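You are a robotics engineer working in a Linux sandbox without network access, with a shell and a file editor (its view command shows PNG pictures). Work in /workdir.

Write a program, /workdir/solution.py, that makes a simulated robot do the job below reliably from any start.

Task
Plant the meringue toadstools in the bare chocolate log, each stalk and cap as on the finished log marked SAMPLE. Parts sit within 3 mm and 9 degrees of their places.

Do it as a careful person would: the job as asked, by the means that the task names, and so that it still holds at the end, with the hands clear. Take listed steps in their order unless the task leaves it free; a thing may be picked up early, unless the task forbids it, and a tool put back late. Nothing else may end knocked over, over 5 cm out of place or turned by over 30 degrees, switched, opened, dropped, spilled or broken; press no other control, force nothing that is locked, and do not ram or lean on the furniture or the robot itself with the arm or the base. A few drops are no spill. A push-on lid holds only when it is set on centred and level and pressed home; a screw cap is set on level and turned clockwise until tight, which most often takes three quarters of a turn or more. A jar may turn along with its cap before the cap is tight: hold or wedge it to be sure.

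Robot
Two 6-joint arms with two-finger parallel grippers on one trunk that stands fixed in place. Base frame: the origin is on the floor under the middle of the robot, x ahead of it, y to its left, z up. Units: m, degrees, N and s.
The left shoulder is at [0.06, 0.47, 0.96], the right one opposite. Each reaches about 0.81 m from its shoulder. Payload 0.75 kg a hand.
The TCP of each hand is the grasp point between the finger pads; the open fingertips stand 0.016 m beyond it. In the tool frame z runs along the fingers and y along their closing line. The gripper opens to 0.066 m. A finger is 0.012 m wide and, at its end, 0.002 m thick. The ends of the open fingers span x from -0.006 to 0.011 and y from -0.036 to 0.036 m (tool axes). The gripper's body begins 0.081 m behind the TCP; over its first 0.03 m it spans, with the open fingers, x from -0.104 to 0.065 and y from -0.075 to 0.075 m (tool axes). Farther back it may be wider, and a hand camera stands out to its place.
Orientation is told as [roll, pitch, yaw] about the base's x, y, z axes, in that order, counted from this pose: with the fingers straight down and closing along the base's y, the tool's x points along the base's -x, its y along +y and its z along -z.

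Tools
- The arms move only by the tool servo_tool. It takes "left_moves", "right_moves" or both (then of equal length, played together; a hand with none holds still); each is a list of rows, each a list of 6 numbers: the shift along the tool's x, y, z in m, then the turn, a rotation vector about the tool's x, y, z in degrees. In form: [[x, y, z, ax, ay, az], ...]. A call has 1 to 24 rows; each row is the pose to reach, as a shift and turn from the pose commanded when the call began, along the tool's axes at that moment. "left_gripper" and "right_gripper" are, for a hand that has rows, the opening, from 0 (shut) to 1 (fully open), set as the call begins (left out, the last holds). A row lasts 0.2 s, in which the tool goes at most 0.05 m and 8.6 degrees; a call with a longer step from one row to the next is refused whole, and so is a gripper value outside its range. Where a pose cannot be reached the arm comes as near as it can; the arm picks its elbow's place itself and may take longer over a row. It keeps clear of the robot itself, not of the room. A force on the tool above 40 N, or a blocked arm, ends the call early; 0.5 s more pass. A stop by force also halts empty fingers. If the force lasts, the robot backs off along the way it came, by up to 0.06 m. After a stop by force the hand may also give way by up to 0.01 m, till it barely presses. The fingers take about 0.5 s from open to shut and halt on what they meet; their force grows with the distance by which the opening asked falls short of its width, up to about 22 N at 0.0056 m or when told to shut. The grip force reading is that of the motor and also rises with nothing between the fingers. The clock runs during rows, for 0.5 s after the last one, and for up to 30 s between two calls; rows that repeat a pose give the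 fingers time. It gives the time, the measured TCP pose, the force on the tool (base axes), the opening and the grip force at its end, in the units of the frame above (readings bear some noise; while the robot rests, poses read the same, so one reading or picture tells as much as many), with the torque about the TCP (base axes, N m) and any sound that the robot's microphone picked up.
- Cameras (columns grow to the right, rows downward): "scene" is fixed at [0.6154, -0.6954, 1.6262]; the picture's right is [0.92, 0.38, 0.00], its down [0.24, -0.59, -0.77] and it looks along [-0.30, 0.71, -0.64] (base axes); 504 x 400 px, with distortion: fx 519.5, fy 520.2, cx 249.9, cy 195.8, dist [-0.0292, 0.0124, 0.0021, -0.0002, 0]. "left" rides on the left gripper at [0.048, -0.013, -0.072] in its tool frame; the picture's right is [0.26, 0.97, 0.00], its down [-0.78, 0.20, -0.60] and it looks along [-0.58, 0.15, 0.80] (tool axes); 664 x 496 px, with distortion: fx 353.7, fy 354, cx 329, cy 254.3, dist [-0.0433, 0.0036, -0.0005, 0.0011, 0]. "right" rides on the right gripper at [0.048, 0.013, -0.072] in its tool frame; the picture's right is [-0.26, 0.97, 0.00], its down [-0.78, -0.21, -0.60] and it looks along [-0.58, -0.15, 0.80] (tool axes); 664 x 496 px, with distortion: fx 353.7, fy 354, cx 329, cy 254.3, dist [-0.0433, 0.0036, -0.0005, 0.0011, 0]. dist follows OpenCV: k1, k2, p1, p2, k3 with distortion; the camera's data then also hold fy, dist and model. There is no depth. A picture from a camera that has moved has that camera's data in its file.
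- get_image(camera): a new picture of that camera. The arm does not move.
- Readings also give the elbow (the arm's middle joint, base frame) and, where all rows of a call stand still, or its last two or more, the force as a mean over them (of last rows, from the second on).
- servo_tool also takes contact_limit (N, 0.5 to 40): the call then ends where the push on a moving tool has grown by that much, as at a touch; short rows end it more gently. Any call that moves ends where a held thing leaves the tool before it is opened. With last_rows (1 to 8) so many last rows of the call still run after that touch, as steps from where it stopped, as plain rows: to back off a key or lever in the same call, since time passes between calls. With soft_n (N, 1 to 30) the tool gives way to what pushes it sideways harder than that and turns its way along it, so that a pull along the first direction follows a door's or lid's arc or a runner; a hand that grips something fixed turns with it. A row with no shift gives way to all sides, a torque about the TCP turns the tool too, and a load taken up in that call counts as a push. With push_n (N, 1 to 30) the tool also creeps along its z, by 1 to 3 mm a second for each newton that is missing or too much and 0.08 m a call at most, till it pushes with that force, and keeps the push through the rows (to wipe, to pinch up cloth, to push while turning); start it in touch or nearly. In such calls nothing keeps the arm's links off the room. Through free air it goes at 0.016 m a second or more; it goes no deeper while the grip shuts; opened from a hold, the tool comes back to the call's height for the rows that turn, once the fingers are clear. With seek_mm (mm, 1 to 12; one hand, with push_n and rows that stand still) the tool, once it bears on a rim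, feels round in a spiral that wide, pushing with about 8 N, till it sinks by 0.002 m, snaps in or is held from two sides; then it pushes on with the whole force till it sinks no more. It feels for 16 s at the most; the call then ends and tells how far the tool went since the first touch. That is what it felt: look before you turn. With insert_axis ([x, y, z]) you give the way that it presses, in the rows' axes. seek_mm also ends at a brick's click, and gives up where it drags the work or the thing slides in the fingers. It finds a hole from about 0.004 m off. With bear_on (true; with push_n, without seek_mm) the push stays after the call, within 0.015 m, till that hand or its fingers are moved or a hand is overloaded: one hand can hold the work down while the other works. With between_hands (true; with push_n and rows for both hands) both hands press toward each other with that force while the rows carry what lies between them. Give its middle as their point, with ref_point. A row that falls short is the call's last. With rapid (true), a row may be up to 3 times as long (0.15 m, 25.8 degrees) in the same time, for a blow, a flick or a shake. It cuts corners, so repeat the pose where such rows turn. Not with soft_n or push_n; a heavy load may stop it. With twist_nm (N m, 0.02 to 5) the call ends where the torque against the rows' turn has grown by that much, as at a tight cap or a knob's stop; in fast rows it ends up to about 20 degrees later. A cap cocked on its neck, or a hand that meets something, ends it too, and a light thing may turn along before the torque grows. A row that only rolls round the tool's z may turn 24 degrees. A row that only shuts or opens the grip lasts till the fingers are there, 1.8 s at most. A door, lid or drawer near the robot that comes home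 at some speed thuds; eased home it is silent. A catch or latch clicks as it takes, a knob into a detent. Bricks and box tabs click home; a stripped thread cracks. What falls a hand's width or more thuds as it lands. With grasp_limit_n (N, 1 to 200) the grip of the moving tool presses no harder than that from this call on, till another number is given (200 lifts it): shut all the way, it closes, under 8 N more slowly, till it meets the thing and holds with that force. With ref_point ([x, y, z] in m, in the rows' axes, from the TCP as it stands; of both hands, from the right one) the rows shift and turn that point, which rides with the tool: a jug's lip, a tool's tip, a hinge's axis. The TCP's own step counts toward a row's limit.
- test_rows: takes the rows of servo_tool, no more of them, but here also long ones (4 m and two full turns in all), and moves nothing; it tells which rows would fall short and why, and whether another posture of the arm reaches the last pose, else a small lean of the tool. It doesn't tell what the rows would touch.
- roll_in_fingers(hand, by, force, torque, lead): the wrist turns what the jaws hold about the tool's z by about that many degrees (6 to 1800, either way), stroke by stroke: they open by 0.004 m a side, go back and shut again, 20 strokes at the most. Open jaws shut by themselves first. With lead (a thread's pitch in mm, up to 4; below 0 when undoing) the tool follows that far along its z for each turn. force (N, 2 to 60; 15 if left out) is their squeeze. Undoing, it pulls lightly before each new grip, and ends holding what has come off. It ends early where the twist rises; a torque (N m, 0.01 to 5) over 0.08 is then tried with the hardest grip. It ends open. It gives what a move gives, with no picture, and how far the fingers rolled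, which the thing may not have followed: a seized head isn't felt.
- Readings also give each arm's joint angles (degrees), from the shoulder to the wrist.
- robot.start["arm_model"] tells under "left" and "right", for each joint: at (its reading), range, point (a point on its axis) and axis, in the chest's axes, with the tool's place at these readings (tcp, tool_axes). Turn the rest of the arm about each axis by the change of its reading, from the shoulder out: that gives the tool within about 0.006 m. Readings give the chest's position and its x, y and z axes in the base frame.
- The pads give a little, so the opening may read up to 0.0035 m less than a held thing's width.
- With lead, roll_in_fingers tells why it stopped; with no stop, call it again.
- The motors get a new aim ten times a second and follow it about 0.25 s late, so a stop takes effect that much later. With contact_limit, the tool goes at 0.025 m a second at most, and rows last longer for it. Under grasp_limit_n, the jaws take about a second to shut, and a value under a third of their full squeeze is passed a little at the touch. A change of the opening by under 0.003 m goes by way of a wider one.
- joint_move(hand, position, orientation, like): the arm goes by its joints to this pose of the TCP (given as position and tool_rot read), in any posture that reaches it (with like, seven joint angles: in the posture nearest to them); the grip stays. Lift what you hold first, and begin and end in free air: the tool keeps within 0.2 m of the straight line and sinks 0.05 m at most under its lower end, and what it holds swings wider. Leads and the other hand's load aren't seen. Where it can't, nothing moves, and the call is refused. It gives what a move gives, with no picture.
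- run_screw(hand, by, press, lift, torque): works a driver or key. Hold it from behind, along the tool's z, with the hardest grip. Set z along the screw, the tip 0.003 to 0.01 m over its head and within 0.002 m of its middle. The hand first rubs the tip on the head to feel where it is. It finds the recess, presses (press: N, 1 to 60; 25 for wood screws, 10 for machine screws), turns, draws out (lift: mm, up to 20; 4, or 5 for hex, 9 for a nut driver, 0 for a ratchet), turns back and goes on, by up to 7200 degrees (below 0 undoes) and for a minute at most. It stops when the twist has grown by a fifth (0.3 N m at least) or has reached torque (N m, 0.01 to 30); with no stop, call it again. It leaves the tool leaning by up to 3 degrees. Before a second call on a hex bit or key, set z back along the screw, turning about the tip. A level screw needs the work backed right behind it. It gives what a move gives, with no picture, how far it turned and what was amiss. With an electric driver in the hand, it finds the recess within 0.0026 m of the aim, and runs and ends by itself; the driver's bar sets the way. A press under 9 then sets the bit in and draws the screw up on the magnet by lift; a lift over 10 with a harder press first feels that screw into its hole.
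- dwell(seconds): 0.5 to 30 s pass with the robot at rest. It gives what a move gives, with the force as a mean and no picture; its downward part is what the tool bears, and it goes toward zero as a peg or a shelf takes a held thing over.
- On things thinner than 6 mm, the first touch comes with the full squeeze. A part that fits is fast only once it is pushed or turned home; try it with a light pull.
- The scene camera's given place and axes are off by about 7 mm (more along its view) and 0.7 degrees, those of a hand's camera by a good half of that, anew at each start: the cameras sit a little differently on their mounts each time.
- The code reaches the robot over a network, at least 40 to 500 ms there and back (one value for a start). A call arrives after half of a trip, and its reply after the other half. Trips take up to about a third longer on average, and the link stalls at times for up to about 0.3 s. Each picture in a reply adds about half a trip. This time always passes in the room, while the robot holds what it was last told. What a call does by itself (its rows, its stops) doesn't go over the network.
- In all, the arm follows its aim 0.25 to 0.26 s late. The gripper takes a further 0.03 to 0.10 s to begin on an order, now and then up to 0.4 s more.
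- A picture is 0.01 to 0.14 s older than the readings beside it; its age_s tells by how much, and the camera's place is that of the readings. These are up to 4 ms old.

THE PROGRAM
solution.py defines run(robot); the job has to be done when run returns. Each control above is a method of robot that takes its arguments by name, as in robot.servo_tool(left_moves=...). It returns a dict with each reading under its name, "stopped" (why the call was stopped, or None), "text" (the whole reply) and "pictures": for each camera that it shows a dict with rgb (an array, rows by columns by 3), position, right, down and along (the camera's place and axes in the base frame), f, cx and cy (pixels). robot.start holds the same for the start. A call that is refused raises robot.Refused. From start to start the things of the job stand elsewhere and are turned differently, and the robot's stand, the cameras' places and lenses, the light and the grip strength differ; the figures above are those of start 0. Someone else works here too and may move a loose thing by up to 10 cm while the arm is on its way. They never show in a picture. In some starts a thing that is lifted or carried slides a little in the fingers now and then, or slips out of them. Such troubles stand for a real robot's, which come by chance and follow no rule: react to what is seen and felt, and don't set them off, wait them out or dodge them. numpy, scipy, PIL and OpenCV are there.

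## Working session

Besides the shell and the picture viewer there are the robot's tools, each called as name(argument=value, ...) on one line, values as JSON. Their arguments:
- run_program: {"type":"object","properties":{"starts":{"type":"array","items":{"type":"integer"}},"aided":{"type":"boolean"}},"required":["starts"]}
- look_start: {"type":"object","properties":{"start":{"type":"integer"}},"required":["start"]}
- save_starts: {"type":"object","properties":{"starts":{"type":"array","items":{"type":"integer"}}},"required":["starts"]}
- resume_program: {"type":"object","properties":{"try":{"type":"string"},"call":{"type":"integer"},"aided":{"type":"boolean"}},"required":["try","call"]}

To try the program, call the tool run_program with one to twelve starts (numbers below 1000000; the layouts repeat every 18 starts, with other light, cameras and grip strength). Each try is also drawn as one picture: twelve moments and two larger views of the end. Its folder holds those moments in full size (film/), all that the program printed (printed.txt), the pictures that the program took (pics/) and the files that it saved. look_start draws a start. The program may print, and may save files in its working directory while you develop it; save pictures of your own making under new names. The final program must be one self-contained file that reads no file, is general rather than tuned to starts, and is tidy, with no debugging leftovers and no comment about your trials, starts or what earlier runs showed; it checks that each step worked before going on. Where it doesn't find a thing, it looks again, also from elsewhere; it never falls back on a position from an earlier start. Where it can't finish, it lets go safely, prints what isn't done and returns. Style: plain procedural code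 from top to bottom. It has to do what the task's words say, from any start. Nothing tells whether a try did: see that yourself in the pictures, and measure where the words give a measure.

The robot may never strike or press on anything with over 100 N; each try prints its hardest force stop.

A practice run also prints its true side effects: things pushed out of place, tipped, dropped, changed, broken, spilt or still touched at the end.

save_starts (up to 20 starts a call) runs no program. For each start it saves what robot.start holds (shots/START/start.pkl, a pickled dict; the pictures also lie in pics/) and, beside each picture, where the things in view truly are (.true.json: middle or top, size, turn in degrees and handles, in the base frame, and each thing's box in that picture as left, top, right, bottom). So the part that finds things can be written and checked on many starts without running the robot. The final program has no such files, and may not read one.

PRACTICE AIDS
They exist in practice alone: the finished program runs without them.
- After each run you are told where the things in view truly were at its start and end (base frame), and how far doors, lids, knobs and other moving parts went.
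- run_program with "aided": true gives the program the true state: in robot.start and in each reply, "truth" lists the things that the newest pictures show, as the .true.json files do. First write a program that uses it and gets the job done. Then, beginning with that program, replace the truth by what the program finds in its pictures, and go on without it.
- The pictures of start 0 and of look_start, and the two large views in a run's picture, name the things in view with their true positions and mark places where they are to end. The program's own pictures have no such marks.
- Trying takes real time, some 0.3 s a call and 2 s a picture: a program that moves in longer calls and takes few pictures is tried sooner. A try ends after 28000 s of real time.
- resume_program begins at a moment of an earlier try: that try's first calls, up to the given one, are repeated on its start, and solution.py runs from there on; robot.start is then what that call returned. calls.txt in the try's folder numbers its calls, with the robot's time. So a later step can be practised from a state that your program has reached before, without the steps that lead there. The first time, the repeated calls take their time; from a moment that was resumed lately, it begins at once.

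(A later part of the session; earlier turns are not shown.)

```bash
cd /workdir; cat parts/60_plan.py parts/70_survey.py
```

```text
# ---------------------------------------------------------------- room for the hand

def lattice(low, high, step):
    axes = [np.linspace(a, b, int((b - a) / step) + 2) for a, b in zip(low, high)]
    return np.stack(np.meshgrid(*axes), -1).reshape(-1, 3)


# Points all over the gripper's rail, its two camera housings and the wrist, and over one finger.
BODY = np.vstack([lattice((-0.027, -0.076, -0.106), (0.024, 0.076, -0.08), 0.018),
                  lattice((0.04, -0.024, -0.092), (0.066, 0.024, -0.068), 0.016),
                  lattice((-0.105, -0.028, -0.135), (-0.05, 0.028, -0.098), 0.02),
                  lattice((-0.035, -0.028, -0.22), (0.028, 0.028, -0.115), 0.03)])
FINGER_POINTS = np.vstack([FINGER[0][:4] + s * (FINGER[0][4:] - FINGER[0][:4]) for s in np.linspace(0, 1, 10) ** 1.3] + [FINGER[1]])


def hand_points(opening):
    finger = FINGER_POINTS + [0, opening / 2, 0]
    return np.vstack([finger, finger * [1, -1, 1], BODY])


def slabs(job):
    return [(size, job[log]) for log in ("log", "sample") for size in (PLATE, LOG)] + [(BOARD, board) for board in job["boards"]]


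def standing(job):
    """Everything small that the hand could knock over."""
    on_logs = [toadstool(job["sample"], slot) + toadstool(job["log"], slot)[:slot["planted"]] for slot in job["slots"]]
    return sum(on_logs, job["parts"])


def beyond_edge(size, where, points):
    """How far the points lie outside a slab, seen from above."""
    return box_distance(np.abs(apply(inverse(where), points * [1, 1, 0] + where[2, 3] * UP)[..., :2]) - np.array(size[:2]) / 2)


def surface(job, points):
    """The height of the table, the board or a log under each point."""
    return np.max([np.where(beyond_edge(size, where, points) < 0, where[2, 3] + size[2], job["level"]) for size, where in slabs(job)], 0)


def room(job, points, skip=None):
    """The points' distances from the table, board and logs, and from the small things on them, up to 3 cm."""
    firm, frail = np.minimum(points[..., 2] - job["level"], 0.03), np.full(points.shape[:-1], 0.03)
    for size, where in slabs(job):
        low = points[..., 2] < where[2, 3] + size[2] + 0.03
        beyond = np.abs(apply(inverse(where), points[low]) - size[2] / 2 * UP) - np.array(size) / 2
        firm[low] = np.minimum(firm[low], box_distance(beyond))
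    for part in standing(job):
        near = length(points - part["pose"][:3, 3]) < STALKS.get(part["kind"], 0.025) + 0.03
        if part is not skip and near.any():
            frail[near] = np.minimum(frail[near], distance_to(part, points[near]))
    return firm, frail


def table_cells(points):
    cells = np.round((points[..., :2] - TABLE[0, 0, :2]) / CELL).astype(int)
    return tuple(np.moveaxis(np.clip(cells, 0, np.array(TABLE.shape[:2]) - 1), -1, 0))


def free_spots(job, skip=None):
    """Well-spread places on the table or the board where a part can be set down, the roomiest first."""
    spots = TABLE[job["level ground"]]
    spots[:, 2] = surface(job, spots)
    space = np.min([beyond_edge(PLATE, job[log], spots) for log in ("log", "sample")], 0) + 0.015
    for part in job["parts"]:
        if part is not skip:
            space = np.minimum(space, length((spots - middle(part["kind"], part["pose"]))[:, :2]))
    chosen = []
    while len(chosen) < 20 and space.max(initial=0) > 0.05:
        chosen.append(spots[space.argmax()])
        space[length(spots - chosen[-1]) < 0.05] = 0
    return chosen


# ---------------------------------------------------------------- choosing grips

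HEADINGS = np.array([upright([0, 0, 0], a) for a in np.radians(np.arange(0, 360, 10))])
LOWEST_TIP = {"short": 0.015, "tall": 0.02} | dict.fromkeys(CAPS, 0.0022)      # over the part's base
PAD = np.array([0.0032, 0, 0.016])                                             # middle of the fingertips
CAP_RIM = 0.0055                                                               # where a cap is widest
RELEASE_PLAY = 0.008            # by how much the fingers open to let go
SHORT_OF_SEAT = 0.0015          # a part is let go so far over its seat
EXTRA_MOVE = 4                  # costs are in points; an easy move has about one
EASE = 0.002                    # by how much a move under way may cut into the margins that it was planned with


def side_grip(kind, tilt, depth, cost):
    """A grip across the part: the fingers tilted from its axis and reaching past that by the depth."""
    axes, pad = hand_axes(0, tilt), PAD - depth * UP
    height = LOWEST_TIP[kind] - ((FINGER[0][:4] - pad) @ axes[2]).min()
    if kind in CAPS and abs(tilt) > 60:
        height = CAP_RIM
    return {"pose": pose(axes, UP * height - axes @ pad), "width": 2 * CAPS.get(kind, STALK_RADIUS), "cost": cost}


def end_grip(kind, side):
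    """A grip on both ends of a stalk."""
    axes = np.c_[[0, side, 0], side * UP, [1, 0, 0]]
    return {"pose": pose(axes, middle(kind, np.eye(4)) - axes @ (PAD - 0.004 * UP)), "width": STALKS[kind], "cost": 4}


def grips_for(part):
    """Grips that suit the way the part rests; each one's pose is the tool's in the part's frame."""
    kind = part["kind"]
    if kind in STALKS and lean(part["pose"]) > 45:
        tilts = (-50, -45, -40, -35, 45, 50, 55, 60, *range(70, 131, 10), *range(-130, -69, 10))
        return [side_grip(kind, tilt, 0.0038, 0.5) for tilt in tilts] + [end_grip(kind, side) for side in (1, -1)]
    if lean(part["pose"]) > 45:
        return [side_grip(kind, tilt, 0.004, 0.5) for tilt in range(-180, 180, 5)]
    tilts = range(0 if lean(part["pose"]) < 25 else -30, 61, 5)
    return [side_grip(kind, tilt, 0.002 if kind in CAPS else 0.007, ((tilt - 15) / 35) ** 2) for tilt in tilts]


def squared(where):
    """The same part's pose, turned about its axis so that its y axis is level."""
    axis = where[:3, 2]
    level = unit(np.cross(UP, axis)) if abs(axis[2]) < 0.999 else unit(np.cross(axis, [1, 0, 0]))
    return pose(np.c_[np.cross(level, axis), level, axis], where[:3, 3])


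def tool_options(job, arm, where, grips, ease):
    """For each grip on a part at that pose, the tool poses all round it and how hard they are for the arm."""
    tools = (squared(where) @ HEADINGS @ np.array(grips)[:, None]).reshape(-1, 4, 4)
    raised = tools + np.outer([0, 0, 0.025, 0], [0, 0, 0, 1])
    lowest = (tools[:, 2, :3] @ BODY.T).min(1) + tools[:, 2, 3]
    usable = (stretch(arm, raised) < STRETCH - 0.004 + 3 * ease) & (tools[:, 2, 2] < -0.35) & (lowest > job["level"] + 0.004)
    cost = np.full(len(tools), np.inf)
    if usable.any():
        q, allowed = rough_posture(arm, tools[usable])
        effort = (4 * ramp(stretch(arm, raised[usable]), 0.55, STRETCH) ** 2 + (q[:, 3] / 1.5) ** 2 + (q[:, 5] / 2) ** 2
                  + ramp(q[:, 4], 0.6, 0.3) + 2 * ramp(q[:, 4], 1.85, 2.1))
        cost[usable] = np.where(allowed & rough_posture(arm, raised[usable])[1], effort, np.inf)
    return list(zip(tools.reshape(len(grips), -1, 4, 4), cost.reshape(len(grips), -1)))


def best_tool(job, tools, cost, opening, ease, skip=None, seen_high=0.0):
    """The easiest of these tool poses that has room, also on the way down to it: its cost and the pose, or None."""
    hand = hand_points(opening)
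    doubt = np.interp(hand[:, 2], [-0.08, 0.016], [0.005, 0])
    best = (np.inf, None)
    for k in np.argsort(cost):
        if not cost[k] < best[0]:
            break
        points = apply(tools[k], hand) + (np.array([0, 0.012, 0.025]) - seen_high)[:, None, None] * UP
        if (points[0, :, 2] - doubt).min() > job["level"] - ease:
            firm, frail = (distance - doubt for distance in room(job, points, skip))
            if firm.min() > 0.0008 - ease / 2 and frail.min() > 0.002 - ease:
                crowding = (4 * np.exp(-frail.min() / 0.005) + 2 * np.exp(-firm[:, hand[:, 2] < -0.02].min() / 0.005)
                            + 3 * job["clutter"][table_cells(points[0, -len(BODY):])].any())
                best = min(best, (cost[k] + crowding, tools[k]), key=lambda option: option[0])
    return best


def leaving(job, arm, where, ease):
    """The easiest tool pose that has the held part at that pose: its cost and the pose, or None."""
    options = tool_options(job, arm, where, [inverse(arm["load"]["pose"])], ease)[0]
    return best_tool(job, *options, arm["load"]["width"] + RELEASE_PLAY, ease)


def cheapest(plans):
    return min(filter(None, plans), key=lambda plan: plan["cost"], default=None)


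def plan_move(job, part, goal, ease, skip, limit=np.inf):
    """The easiest way for one hand to take the part to the goal, or None if there is none under the limit."""
    grips, options, best = grips_for(part), [], None
    for arm in job["arms"].values():
        failures = job["failures"].count((arm["hand"], part["kind"]))
        ends = [tool_options(job, arm, where, [grip["pose"] for grip in grips], ease) for where in (part["pose"], goal["pose"])]
        for grip, takes, gives in zip(grips, *ends):
            cost = grip["cost"] + failures * job["chance"].uniform(0, 3)
            options.append((cost + takes[1].min() + gives[1].min(), cost, arm, grip, takes, gives))
    for least, cost, arm, grip, takes, gives in sorted(options, key=lambda option: option[0]):
        if not least < limit:
            break
        cost += best_tool(job, *gives, grip["width"] + RELEASE_PLAY, ease, skip)[0]
        for play, pinch in ((0.014, 0), (0.008, 1)):
            if cost + pinch + takes[1].min() < limit:
                opening = grip["width"] + play
                taking, tool = best_tool(job, *takes, opening, ease, skip, np.clip(part["float"], -0.002, 0.002))
                if cost + pinch + taking < limit:
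                    limit = cost + pinch + taking
                    best = {"cost": limit, "part": part, "goal": goal, "arm": arm, "grip": grip, "tool": tool,
                            "opening": opening, "ease": ease}
    return best


def slot_goal(job, slot, kind):
    """A goal tells where a part is let go, and from how much higher it has to be lowered straight."""
    part = toadstool(job["log"], slot)[kind in CAPS]
    return {"pose": shifted(part["pose"], SHORT_OF_SEAT * UP), "slot": slot,
            "depth": (SOCKET_DEPTH if kind in CAPS else HOLE_DEPTH) - SHORT_OF_SEAT}


def spot_goal(where):
    return {"pose": where, "depth": 0.0, "slot": None}


def on_log(job, part):
    return beyond_edge(LOG, job["log"], middle(part["kind"], part["pose"])) < 0.003


def plan_relay(job, part, goal, ease, limit=np.inf):
    """A move to a free spot from which the part is easier to take on: upright if possible, else lying a better way."""
    kind, spots, fallen, best = part["kind"], free_spots(job, part), lean(part["pose"]) > 45, None
    stages = [(upright(spot), goal, EXTRA_MOVE, 8 if fallen or on_log(job, part) else np.inf) for spot in spots]
    if fallen:
        # A cap that is let go on its edge topples onto its base.
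        ways, drop = (attitudes((LYING,), 45), 0) if kind in STALKS else (attitudes((60, 70), 45), 0.008)
        stages += [(resting(kind, spot + drop * UP, way), spot_goal(upright(spot)), 3 * EXTRA_MOVE, np.inf)
                   for way in ways for spot in spots]
    for rest, onward, extra, stranded in stages:
        first = limit > extra + 2 and plan_move(job, part, spot_goal(rest), ease, part, limit - extra)
        if first:
            then = onward and plan_move(job, dict(part, pose=rest, float=0), onward, ease, part, limit - extra - first["cost"])
            cost = first["cost"] + extra + (then["cost"] if then else stranded)
            if cost < limit:
                best, limit = dict(first, cost=cost), cost - 0.5
    return best


def plan_clearing(job, ease):
    """A move that takes a stray part off the log, the topmost first; or None."""
    strays = [part for part in job["parts"] if on_log(job, part)]
    for part in sorted(strays, key=lambda part: -middle(part["kind"], part["pose"])[2]):
        goals = [slot_goal(job, slot, kind) for _, slot, kind in wanted(job) if kind == part["kind"]]
        plan = plan_relay(job, part, goals[0] if goals else None, ease)
        if plan:
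            return plan
    return None


def wanted(job):
    """The parts still to be planted: rank, slot and kind. Low things come first, as they stand in nobody's way."""
    return [(2 * step + (slot["stalk"] == "tall"), slot, kind) for slot in job["slots"]
            for step, kind in enumerate((slot["stalk"], slot["cap"])) if step >= slot["planted"]]


def pairings(job, kind, ease):
    """Which loose part of that kind best goes to which slot: rank, part, goal and the plan of a direct move."""
    needs = [(rank, slot_goal(job, slot, kind)) for rank, slot, other in wanted(job) if other == kind]
    parts = [part for part in job["parts"] if part["kind"] == kind]
    plans = [[plan_move(job, part, goal, ease, part) for _, goal in needs] for part in parts]
    costs = [[(min(plan["cost"], 11) if plan else 12) + 100 * max(0, 1.45 - part["score"]) for plan in row]
             for row, part in zip(plans, parts)]
    return [(needs[n][0], parts[p], needs[n][1], plans[p][n])
            for p, n in zip(*linear_sum_assignment(np.reshape(costs, (len(parts), len(needs)))))]


def next_plan(job):
    """The next move toward the finished log, with narrower margins where there is no other way; or None."""
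    for ease in (0, EASE, 2 * EASE):
        clearing = plan_clearing(job, ease)
        if clearing:
            return clearing
        for rank in sorted({rank for rank, _, _ in wanted(job)}):
            kinds = sorted({kind for other, _, kind in wanted(job) if other == rank})
            pairs = [pair[1:] for kind in kinds for pair in pairings(job, kind, ease)
                     if pair[0] == rank and pair[2]["slot"]["planted"] == rank // 2]
            best = cheapest(plan for _, _, plan in pairs)
            if best is None or best["cost"] > 2 * EXTRA_MOVE:
                for part, goal, _ in pairs:
                    best = plan_relay(job, part, goal, ease, best["cost"] if best else np.inf) or best
            if best:
                return best
    return None


# ---------------------------------------------------------------- survey

# For the left hand, mirrored for the right: x, y, z, heading, tilt.
SURVEY = np.array([(0.26, 0.44, 1.16, 10, -8), (0.42, 0.44, 1.13, 0, 0), (0.40, 0.38, 1.14, -85, 0), (0.44, 0.28, 1.09, -10, 22),
                   (0.42, 0.20, 1.12, -35, 5), (0.34, 0.18, 1.12, 45, 0), (0.25, 0.16, 1.15, 0, -5), (0.30, 0.08, 1.08, -50, 22),
                   (0.40, 0.12, 1.12, -85, 15), (0.47, 0.12, 1.08, -40, 36)])
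VARIATIONS = np.array([(0, 0, 0, 0, 0), (-0.02, 0.02, 0, 18, -4), (0.01, -0.02, 0, -18, 4)])
PARKING = (0.27, 0.52, 1.17, 0, 0)


def station(arm, x, y, z, heading, tilt):
    side = np.sign(arm["shoulder"][1])
    return within_reach(arm, pose(hand_axes(side * heading, tilt), [x, side * y, z]))


def sweep(robot, arm, goal):
    return follow(robot, arm, sweep_to(arm, arm["q"], posture_for(arm, goal)))


def survey(job):
    """Pictures of the whole table by one hand after the other, each time from somewhat different places."""
    robot, views = job["robot"], []
    for arm in job["arms"].values():
        for place in SURVEY + VARIATIONS[job["surveys"] % len(VARIATIONS)]:
            sweep(robot, arm, station(arm, *place))
            views.append(take_view(robot, arm))
        sweep(robot, arm, station(arm, *PARKING))
    job["surveys"] += 1
    return views
```

```bash
cd /workdir; cat parts/75_scene.py parts/90_main.py
```

```text
# ---------------------------------------------------------------- taking stock

def mark_marble(job, view):
    view["marble"] = silhouette(view, [block(BOARD, board) for board in job["boards"]], margin=4)
    return view


def look(job, arm):
    return mark_marble(job, take_view(job["robot"], arm))


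def find_fixtures(job, views):
    """Note the board and the table's level; returns the two logs' poses, or fewer if they aren't seen."""
    logs = [fit_slab(views, "dark", PLATE, guess, load=LOG) for guess in find_slabs(views, "dark", PLATE, job["level"], 2)]
    if len(logs) == 2:
        job["level"] = np.mean([log[2, 3] for log in logs])
        job["boards"] = [fit_slab(views, "pale", BOARD, guess) for guess in find_slabs(views, "pale", BOARD, job["level"], 1)]
    for view in views:
        mark_marble(job, view)
    return logs


def read_sample(job, views, logs):
    """Tell the finished log from the bare one and note what belongs in each hole; False if that isn't clear."""
    readings = [(read_toadstools(views, log @ upright([0, 0, 0], yaw)), k, yaw) for k, log in enumerate(logs) for yaw in (0, np.pi)]
    toadstools, k, yaw = max(readings, key=lambda reading: sum(contrast for contrast, _, _ in reading[0]))
    if min(toadstools)[0] < 0.25:
        return False
    job["sample"], job["log"] = logs[k] @ upright([0, 0, 0], yaw), facing(views, logs[1 - k])
    job["slots"] = [{"hole": hole, "stalk": stalk, "cap": cap, "planted": 0} for hole, (_, stalk, cap) in enumerate(toadstools)]
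    print("sample:", ", ".join("%s on %s" % (cap, stalk) for _, stalk, cap in toadstools))
    return True


def follow_logs(job, logs):
    """Take over the logs' new poses: each is the nearer one, and faces the way it did."""
    before = [job["log"], job["sample"]]
    logs = min(logs, logs[::-1], key=lambda pair: sum(length(gap(old, new)[:3]) for old, new in zip(before, pair)))
    job["log"], job["sample"] = (new @ upright([0, 0, 0], np.pi * (old[:3, 0] @ new[:3, 0] < 0)) for old, new in zip(before, logs))


def inspect_slot(job, views, slot):
    """Count what sits properly in the slot; what sits there badly, or is of the wrong kind, is a loose part."""
    slot["planted"] = 0
    for step, kinds in ((1, CAPS), (0, STALKS)):
        meant = toadstool(job["log"], slot)[step]
        near = seeing(views, middle(meant["kind"], meant["pose"]), 6)
        where, score, kind = max(((*at_seat(near, kind, meant["pose"]), kind) for kind in kinds), key=lambda fit: fit[1])
        if score > 1.2:
            right = kind == meant["kind"] and in_place(kind, where, meant["pose"])
            slot["planted"] = step + right
            if not right:
                job["parts"].append(loose_part(job, kind, where, score))
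            return


def map_table(job, views):
    """Where the table or the board is flat and empty, and where things stand that are no part of the job."""
    known = [block(*slab) for slab in slabs(job)] + [piece for part in standing(job) for piece in solids(part["kind"], part["pose"])]
    grid = TABLE + job["level"] * UP
    wood = from_above(views, "wood", grid, 0.6)
    for view, layer in zip(views, wood):
        layer[sample(silhouette(view, known, margin=8), project(view, grid)) > 0] = np.nan
    foreign = np.isfinite(wood).any(0) & ~(wood > 0.4).any(0) & (TABLE[..., 0] > 0.4)
    job["clutter"] = ndimage.binary_dilation(ndimage.binary_opening(foreign, iterations=2), iterations=3)
    # Whatever lies between things that rest on the table is table too, and not the floor beyond its edge.
    feet = np.vstack([block(*slab) for slab in slabs(job)] + [middle(part["kind"], part["pose"]) for part in job["parts"]])
    table = cv2.fillConvexPoly(np.zeros(TABLE.shape[:2], np.uint8), cv2.convexHull(np.int32(table_cells(feet)[::-1]).T.copy()), 1)
    level = ndimage.binary_erosion((table > 0) & ~job["clutter"], iterations=5)
    for board in job["boards"]:
        level &= np.abs(beyond_edge(BOARD, board, TABLE)) > 0.028
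    job["level ground"] = level & (TABLE[..., 0] < 0.5)


def take_stock(job, views):
    """Work out from a survey what is planted and where the loose parts are."""
    job["parts"] = []
    for slot in job["slots"]:
        inspect_slot(job, views, slot)
    for kinds in FAMILIES:
        needed = sum(kind in kinds for _, _, kind in wanted(job)) - sum(part["kind"] in kinds for part in job["parts"])
        if needed > 0:
            found = find_parts(job, views, kinds, TABLE[..., 0] < 0.7)
            job["parts"] += [part for part in found if part["score"] > 1.5]
            if sum(part["score"] > 1.5 for part in found) < needed:
                job["parts"] += find_parts(job, views, kinds, TABLE[..., 0] < 0.7, thorough=True)
            job["parts"] += [part for part in found if is_new(job["parts"], part)]
    map_table(job, views)
    job["sure"] = True


def get_to_know(job):
    """Calibrate the hands, read the sample and take stock; False if the logs can't be made out."""
    robot, arms, views = job["robot"], job["arms"], []
    sweep(robot, arms["right"], station(arms["right"], *PARKING))
    for _ in VARIATIONS:
        latest = survey(job)
        views += latest
        fingers_seen = [calibrate_fingers(arm, [view for view in views if view["arm"] is arm]) for arm in arms.values()]
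        for arm in arms.values():
            learn_wood(arm, [view for view in latest if view["arm"] is arm])
        job["level"] = table_level(calibrate(arms, views))
        logs = find_fixtures(job, latest)
        if all(fingers_seen) and len(logs) == 2 and read_sample(job, latest, logs):
            take_stock(job, latest)
            return True
    return False


def look_again(job):
    for arm in job["arms"].values():
        park(job, arm)
    views = survey(job)
    logs = find_fixtures(job, views)
    if len(logs) == 2:
        follow_logs(job, logs)
    take_stock(job, views)


# ---------------------------------------------------------------- the job

MOST_MOVES, MOST_SURVEYS = 45, 12


def name_of(kind):
    return kind + (" cap" if kind in CAPS else " stalk")


def carry_out(job, plan):
    """One move of one part. After any trouble but a slight shift, all that was known is in doubt."""
    arm, kind = plan["arm"], plan["part"]["kind"]
    trouble = pick(job, plan) or deliver(job, arm, plan["goal"], plan["ease"] + EASE)
    if trouble:
        print(name_of(kind) + ":", trouble)
        job["sure"] &= trouble == "it isn't quite where it was"
        job["failures"].append((arm["hand"], kind))


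def plant_all(job):
    """Plant part by part until a fresh survey shows the log complete, or nothing more can be done."""
    fresh, idle_surveys = True, 0
    for _ in range(MOST_MOVES):
        plan = next_plan(job) if job["sure"] else None
        if plan:
            carry_out(job, plan)
            fresh, idle_surveys = False, 0
        elif (fresh and not wanted(job)) or idle_surveys >= len(VARIATIONS) or job["surveys"] >= MOST_SURVEYS:
            return
        else:
            look_again(job)
            fresh, idle_surveys = True, idle_surveys + 1


def run(robot):
    job = {"robot": robot, "arms": {hand: make_arm(robot, hand) for hand in HANDS}, "surveys": 0,
           "boards": [], "failures": [], "alarms": [], "chance": np.random.default_rng(0)}
    if not get_to_know(job):
        print("not done: the two logs couldn't be made out, so nothing was planted")
        return
    plant_all(job)
    for arm in job["arms"].values():
        park(job, arm)
    for _, slot, kind in wanted(job):
        print("not done: the %s for hole %d" % (name_of(kind), slot["hole"] + 1))
    if not wanted(job):
        print("all five toadstools are planted as on the sample")
```

```bash
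cd /workdir; cat parts/80_handle.py
```

```text
# ---------------------------------------------------------------- moving the hands

def set_opening(job, arm, opening, **options):
    options[arm["hand"] + "_gripper"] = float(np.clip(opening / FULL_OPENING, 0, 1))
    send(job["robot"], arm, [arm["aim"]] * 5, **options)


def at_height(arm, tool, height):
    return within_reach(arm, shifted(tool, max(height - tool[2, 3], 0) * UP))


def clearance(job, points):
    return min(distance.min() for distance in room(job, points))


def route(job, arm, goal, points):
    """Motor angles up, across and down to the goal, no higher than the things on the way demand."""
    for height in np.arange(0.09 if job["sure"] else 0.14, 0.21, 0.025):
        rise = line_to(arm, arm["q"], at_height(arm, true_tool(arm), job["level"] + height), 0.025)
        above = posture_for(arm, at_height(arm, goal, job["level"] + height))
        across = sweep_to(arm, rise[-1], above)
        passed = np.array([apply(true_tool(arm, q), points) for q in across])
        over_clutter = job["clutter"][table_cells(passed[:, :len(FINGER_POINTS)])].any()
        if clearance(job, passed) > 0.02 and (height > 0.135 or not over_clutter):
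            break
    return rise + across + line_to(arm, above, goal, 0.025)


def park(job, arm):
    if not arm["parked"]:
        follow(job["robot"], arm, route(job, arm, station(arm, *PARKING), hand_points(arm["opening"])))
        arm["parked"] = True


def glide(job, arm, *goals, step=0.008):
    path = [arm["q"]]
    for goal in goals:
        path += line_to(arm, path[-1], goal, step)
    return follow(job["robot"], arm, path[1:])


def lookout(job, tool, points, least):
    """A pose drawn up and back from the tool pose so that the camera sees what is there, and one as high right over it."""
    for height in least + np.arange(0, 0.08, 0.01):
        back = (height + 0.015 * tool[2, 0]) / tool[2, 2] * tool[:3, 2] - 0.015 * tool[:3, 0]
        passed = apply(tool, points) + np.linspace(back, height * UP, 4)[:, None]
        if clearance(job, passed) > 0.01 and passed[..., 2].min() > job["level"] + 0.066:
            break
    return shifted(tool, back), shifted(tool, height * UP)


def approach(job, arm, tool, points, least):
    """Go to the lookout for that tool pose, the other hand parked; returns the pose over it, or None if stopped."""
    for other in job["arms"].values():
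        if other is not arm:
            park(job, other)
    arm["parked"] = False
    back, over = lookout(job, tool, points, least)
    return None if follow(job["robot"], arm, route(job, arm, within_reach(arm, back), points)) else over


# ---------------------------------------------------------------- picking

GRIP_FORCE = 12
PINCH = pose(place=PAD - 0.005 * UP)


def aligned(reference, where):
    """The same part's pose, spun about its axis to be most like the reference."""
    return pose(swing(reference[:3, 2], where[:3, 2]) @ reference[:3, :3], where[:3, 3])


def resting_spread(where):
    """How unsure a known part's pose is; one that stands flat can't be tilted."""
    return np.r_[0.003, 0.003, 0.0012, [0.005 if lean(where) < 1 else 0.06] * 3]


def hidden(view, covers, margin=4):
    """The view with whatever these solids cover left out."""
    result = {key: view[key] for key in ("arm", "q", "camera", "opening", "rgb", "focal", "centre", "dist", "marble")}
    result["tones"] = np.where(silhouette(view, covers, margin)[..., None] > 0, np.nan, tones(view)).astype(np.float32)
    return result


def intruded(job, view, place):
    """Whether the view shows a part near the place that wasn't there before. Each place sets this off only once."""
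    if any(length(place - other) < 0.01 for other in job["alarms"]):
        return False
    rest = hidden(view, [piece for part in standing(job) for piece in solids(part["kind"], part["pose"])], 10)
    found = any(find_parts(job, [rest], kinds, length((TABLE - place)[..., :2]) < 0.06) for kinds in FAMILIES)
    job["alarms"] += [place] * found
    return found


def pick(job, plan):
    """Take up the planned part; returns what went wrong, if anything did."""
    arm, part, tool = plan["arm"], plan["part"], plan["tool"]
    kind, planned, views = part["kind"], part["pose"], []
    over = approach(job, arm, tool, hand_points(plan["opening"]), 0.05)
    if over is None:
        return "the arm was stopped"
    set_opening(job, arm, plan["opening"])
    for rise in (0.018, 0.003):
        views.append(look(job, arm))
        where, score = refit(views, kind, part["pose"], 0.008, resting_spread(planned), part["sunk"])
        if score < 1.0:
            return "things have been moved"
        part["pose"] = aligned(planned, where)
        if len(views) == 1 and intruded(job, views[0], middle(kind, planned)):
            return "things have been moved"
        if length(middle(kind, where) - middle(kind, planned)) > 0.006:
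            return "it isn't quite where it was"
        tool = part["pose"] @ inverse(planned) @ plan["tool"]
        if glide(job, arm, *[over][len(views) - 1:], shifted(tool, rise * UP), step=0.012):
            return "the arm was stopped"
    if not settle(job["robot"], arm, tool, PAD, 0.0008, 0.001):
        return "the hand doesn't get there"
    set_opening(job, arm, 0, grasp_limit_n=GRIP_FORCE)
    if not -0.0065 < arm["opening"] - plan["grip"]["width"] < 0.003:
        set_opening(job, arm, plan["opening"])
        return "the fingers didn't close on it"
    held = aligned(inverse(plan["grip"]["pose"]), inverse(true_tool(arm)) @ part["pose"])
    held[1, 3] -= (held @ plan["grip"]["pose"] @ PINCH)[1, 3]
    job["parts"] = [other for other in job["parts"] if other is not part]
    arm["load"] = {"kind": kind, "gripped": held, "pose": held, "width": plan["grip"]["width"], "home": tool}
    glide(job, arm, shifted(tool, 0.025 * UP))
    return None


def in_hand(view, load):
    """The held part's pose in the tool frame; the search is widened when it no longer sits as it was gripped."""
    kind, gripped = load["kind"], load["gripped"]
    own = dict(view, camera=inverse(view["arm"]["tool_in_camera"]))
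    lever = np.eye(6)
    lever[:3, 3:] = -cross_matrix(gripped[:3, 3] - PINCH[:3, 3])

    def edges(_, where, reach):
        return edges_across(own, *outline(own, solids(kind, where), 80), reach)

    def fit(begin, slide, pivot):
        spread = lever @ np.diag(np.r_[slide, 0.0006, slide, 0.03, pivot, 0.03] ** 2) @ lever.T
        where, share = fit_edges([own], edges, gripped, spread, (14, 8, 4, 3), begin)
        return share + best_match([own], kind, where)[0] / 2, aligned(gripped, where)

    score, where = fit(gripped, 0.001, 0.04)
    if score < 1.15 or slid(gripped, where):
        moves = [pose(turn([0, a, 0]), [x, 0, z]) for x, z in ((0, 0), (-0.005, 0), (0.005, 0), (0, -0.005), (0, 0.005)) for a in (-0.3, 0, 0.3)]
        wide = max((fit(PINCH @ move @ inverse(PINCH) @ gripped, 0.0025, 0.2) for move in moves), key=lambda option: option[0])
        if wide[0] > score + 0.1 or slid(gripped, where):
            score, where = wide
    return where if score > 0.8 else None


def slid(before, after, shift=0.0025, angle=0.1):
    step = gap(PINCH, after @ inverse(before) @ PINCH)
    return length(step[:3]) > shift or length(step[3:]) > angle


def holding(arm):
    return arm["opening"] > 0.005


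# ---------------------------------------------------------------- placing

def locate_goal(job, views, kind, goal):
    """The goal's pose as these close views show it, or None if it isn't there or isn't free."""
    slot, where = goal["slot"], goal["pose"]
    if slot is None:
        place = middle(kind, where)
        ground = place * [1, 1, 0] + surface(job, place) * UP + shift_grid(0.024, 0.006)
        plain = sample(np.maximum(likeness(views[0], "wood"), likeness(views[0], "pale")), project(views[0], ground), np.nan)
        return None if len(views) == 1 and (mean_seen(1 - plain) > 0.6 or intruded(job, views[0], place)) else where
    stalk = seat(job["log"], slot["hole"])
    if kind in STALKS:
        empty = [other["hole"] for other in job["slots"] if not other["planted"]]
        log = fit_log(views, job["log"], empty, np.r_[0.002, 0.002, 0.001, 0.004, 0.004, 0.008])
        _, _, offsets, weights, _ = rim_edges(views[0], log, [slot["hole"]], 4)
        seen, found = seat(log, slot["hole"]), (weights * (np.abs(offsets) < 2)).sum() > 0.35 * max(len(weights), 10)
    else:
        seen, score = at_seat(views, slot["stalk"], stalk)
        found = score > 1.2 and lean(seen) < 9
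    top = where[:3, 3] - stalk[:3, 3]
    return upright(apply(seen, top)) if found and length(gap(stalk, seen)[:3]) < 0.006 else None


def bring(job, arm, goal, ease):
    """Line the held part up over the goal and lower it there; returns what went wrong, if anything did."""
    load, depth, views = arm["load"], goal["depth"], []
    kind, planned = load["kind"], load["pose"]
    tool = leaving(job, arm, goal["pose"], ease)[1]
    if tool is None:
        return "no way to get there"
    over = approach(job, arm, tool, np.vstack([hand_points(arm["opening"]), *solids(kind, planned)]), depth + 0.03)
    if over is None:
        return "the arm was stopped"
    for rise in (0.014, 0.005):
        view = look(job, arm)
        held = in_hand(view, load)
        if held is None and goal["slot"]:
            return "it isn't seen in the fingers"
        load["pose"] = load["pose"] if held is None else held
        if slid(planned, load["pose"]):
            load["gripped"] = load["pose"]
            return "it slid in the fingers"
        views.append(hidden(view, solids(kind, true_tool(arm) @ load["pose"])))
        load["target"] = locate_goal(job, views, kind, goal)
        if load["target"] is None:
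            job["sure"] = False
            return "things have been moved"
        tool = aligned(tool @ load["pose"], load["target"]) @ inverse(load["pose"])
        if glide(job, arm, *[over][len(views) - 1:], shifted(tool, (depth + rise) * UP), step=0.012):
            return "the arm was stopped"
    trouble = lower(job, arm, tool, depth) or lodged(job, arm, depth)
    if trouble:
        glide(job, arm, shifted(true_tool(arm), (depth + 0.012) * UP))
    return trouble


def lower(job, arm, tool, depth):
    """Settle the held part just over its goal and take it down; returns what went wrong, if anything did."""
    robot, foot = job["robot"], arm["load"]["pose"][:3, 3]
    height = aim = apply(tool, foot)[2]
    above = dipped(arm, posture_for(arm, shifted(tool, depth * UP)), foot, height + depth + 0.004)
    if not settle(robot, arm, true_tool(arm, above), foot, 0.0006, 0.002):
        return "the hand doesn't get there"
    for distance in (depth + 0.004, 0.002):
        way = dipped(arm, arm["q"], foot, aim) - arm["q"]
        if follow(robot, arm, [arm["q"] + s * way for s in eased(distance, 0.003)], learn=False):
            return "the arm was stopped"
        short = apply(true_tool(arm), foot)[2] - height
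        if short < 0.0015:
            break
        aim -= min(short, 0.003)
    return None if short < (0.0035 if depth else 0.008) else "it didn't go in"


def lodged(job, arm, depth):
    """A part that has met a rim on its way down is pushed askew in the fingers; look for that."""
    load = arm["load"]
    if not depth:
        return None
    buried = [apply(load["target"], np.minimum(SHAPES[load["kind"]][0], [1, 1, depth]))] if load["kind"] in STALKS else []
    held = in_hand(hidden(look(job, arm), buried), load)
    return "it didn't go in" if held is None or slid(load["pose"], held, 0.003, 0.18) else None


def let_go(job, arm):
    """Open the fingers and draw them up clear of the part."""
    set_opening(job, arm, arm["load"]["width"] + RELEASE_PLAY)
    arm["load"], tool = None, true_tool(arm)
    back, over = lookout(job, tool, hand_points(arm["opening"]), 0.04)
    glide(job, arm, shifted(tool, 0.012 * UP), over, back, step=0.012)


def confirm(job, arm, load, slot):
    """Look whether the part that was let go has stayed there, and note it."""
    view, kind = look(job, arm), load["kind"]
    if slot is None:
        where, score = refit([view], kind, load["target"], 0.012, resting_spread(load["target"]))
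        job["parts"].append(loose_part(job, kind, where, score))
        return score > 1.3
    meant = shifted(load["target"], -SHORT_OF_SEAT * UP)
    where, score = at_seat([view], kind, meant)
    slot["planted"] += 1
    return score > 1.3 and in_place(kind, where, meant)


def resting_goals(job, arm, ease):
    """Free spots where the held part can be set down, the easiest first."""
    load, spots = arm["load"], free_spots(job)
    rests = [(0, upright(spot)) for spot in spots]
    rests += [(5, resting(load["kind"], spot, way)) for spot in spots for way in attitudes((LYING,), 60) if load["kind"] in STALKS]
    costs = [extra + leaving(job, arm, where, ease)[0] for extra, where in rests]
    return [spot_goal(rests[k][1]) for k in np.argsort(costs) if np.isfinite(costs[k])]


def deliver(job, arm, goal, ease):
    """Take the held part to its goal; failing that to a free spot, and failing that back to where it was."""
    load, others, misses = arm["load"], [], 0
    for _ in range(12):
        trouble = bring(job, arm, goal, ease) if holding(arm) else None
        if not holding(arm):
            arm["load"] = None
            return "it slipped out of the fingers"
        if trouble is None:
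            let_go(job, arm)
            return None if confirm(job, arm, load, goal["slot"]) else "it didn't stay where it was put"
        print(name_of(load["kind"]) + ":", trouble)
        misses += {"it slid in the fingers": 0, "no way to get there": 2, "things have been moved": 2}.get(trouble, 1)
        if misses >= 2:
            job["failures"].append((arm["hand"], load["kind"]))
            others, misses = others or resting_goals(job, arm, ease), 0
            if not others:
                break
            goal = others.pop(0)
    put_back(job, arm)
    return "it had to be put back"


def put_back(job, arm):
    home = shifted(arm["load"]["home"], 0.002 * UP)
    over = approach(job, arm, home, np.vstack([hand_points(arm["opening"]), *solids(arm["load"]["kind"], arm["load"]["pose"])]), 0.04)
    glide(job, arm, *[over][over is None:], home)
    let_go(job, arm)
```

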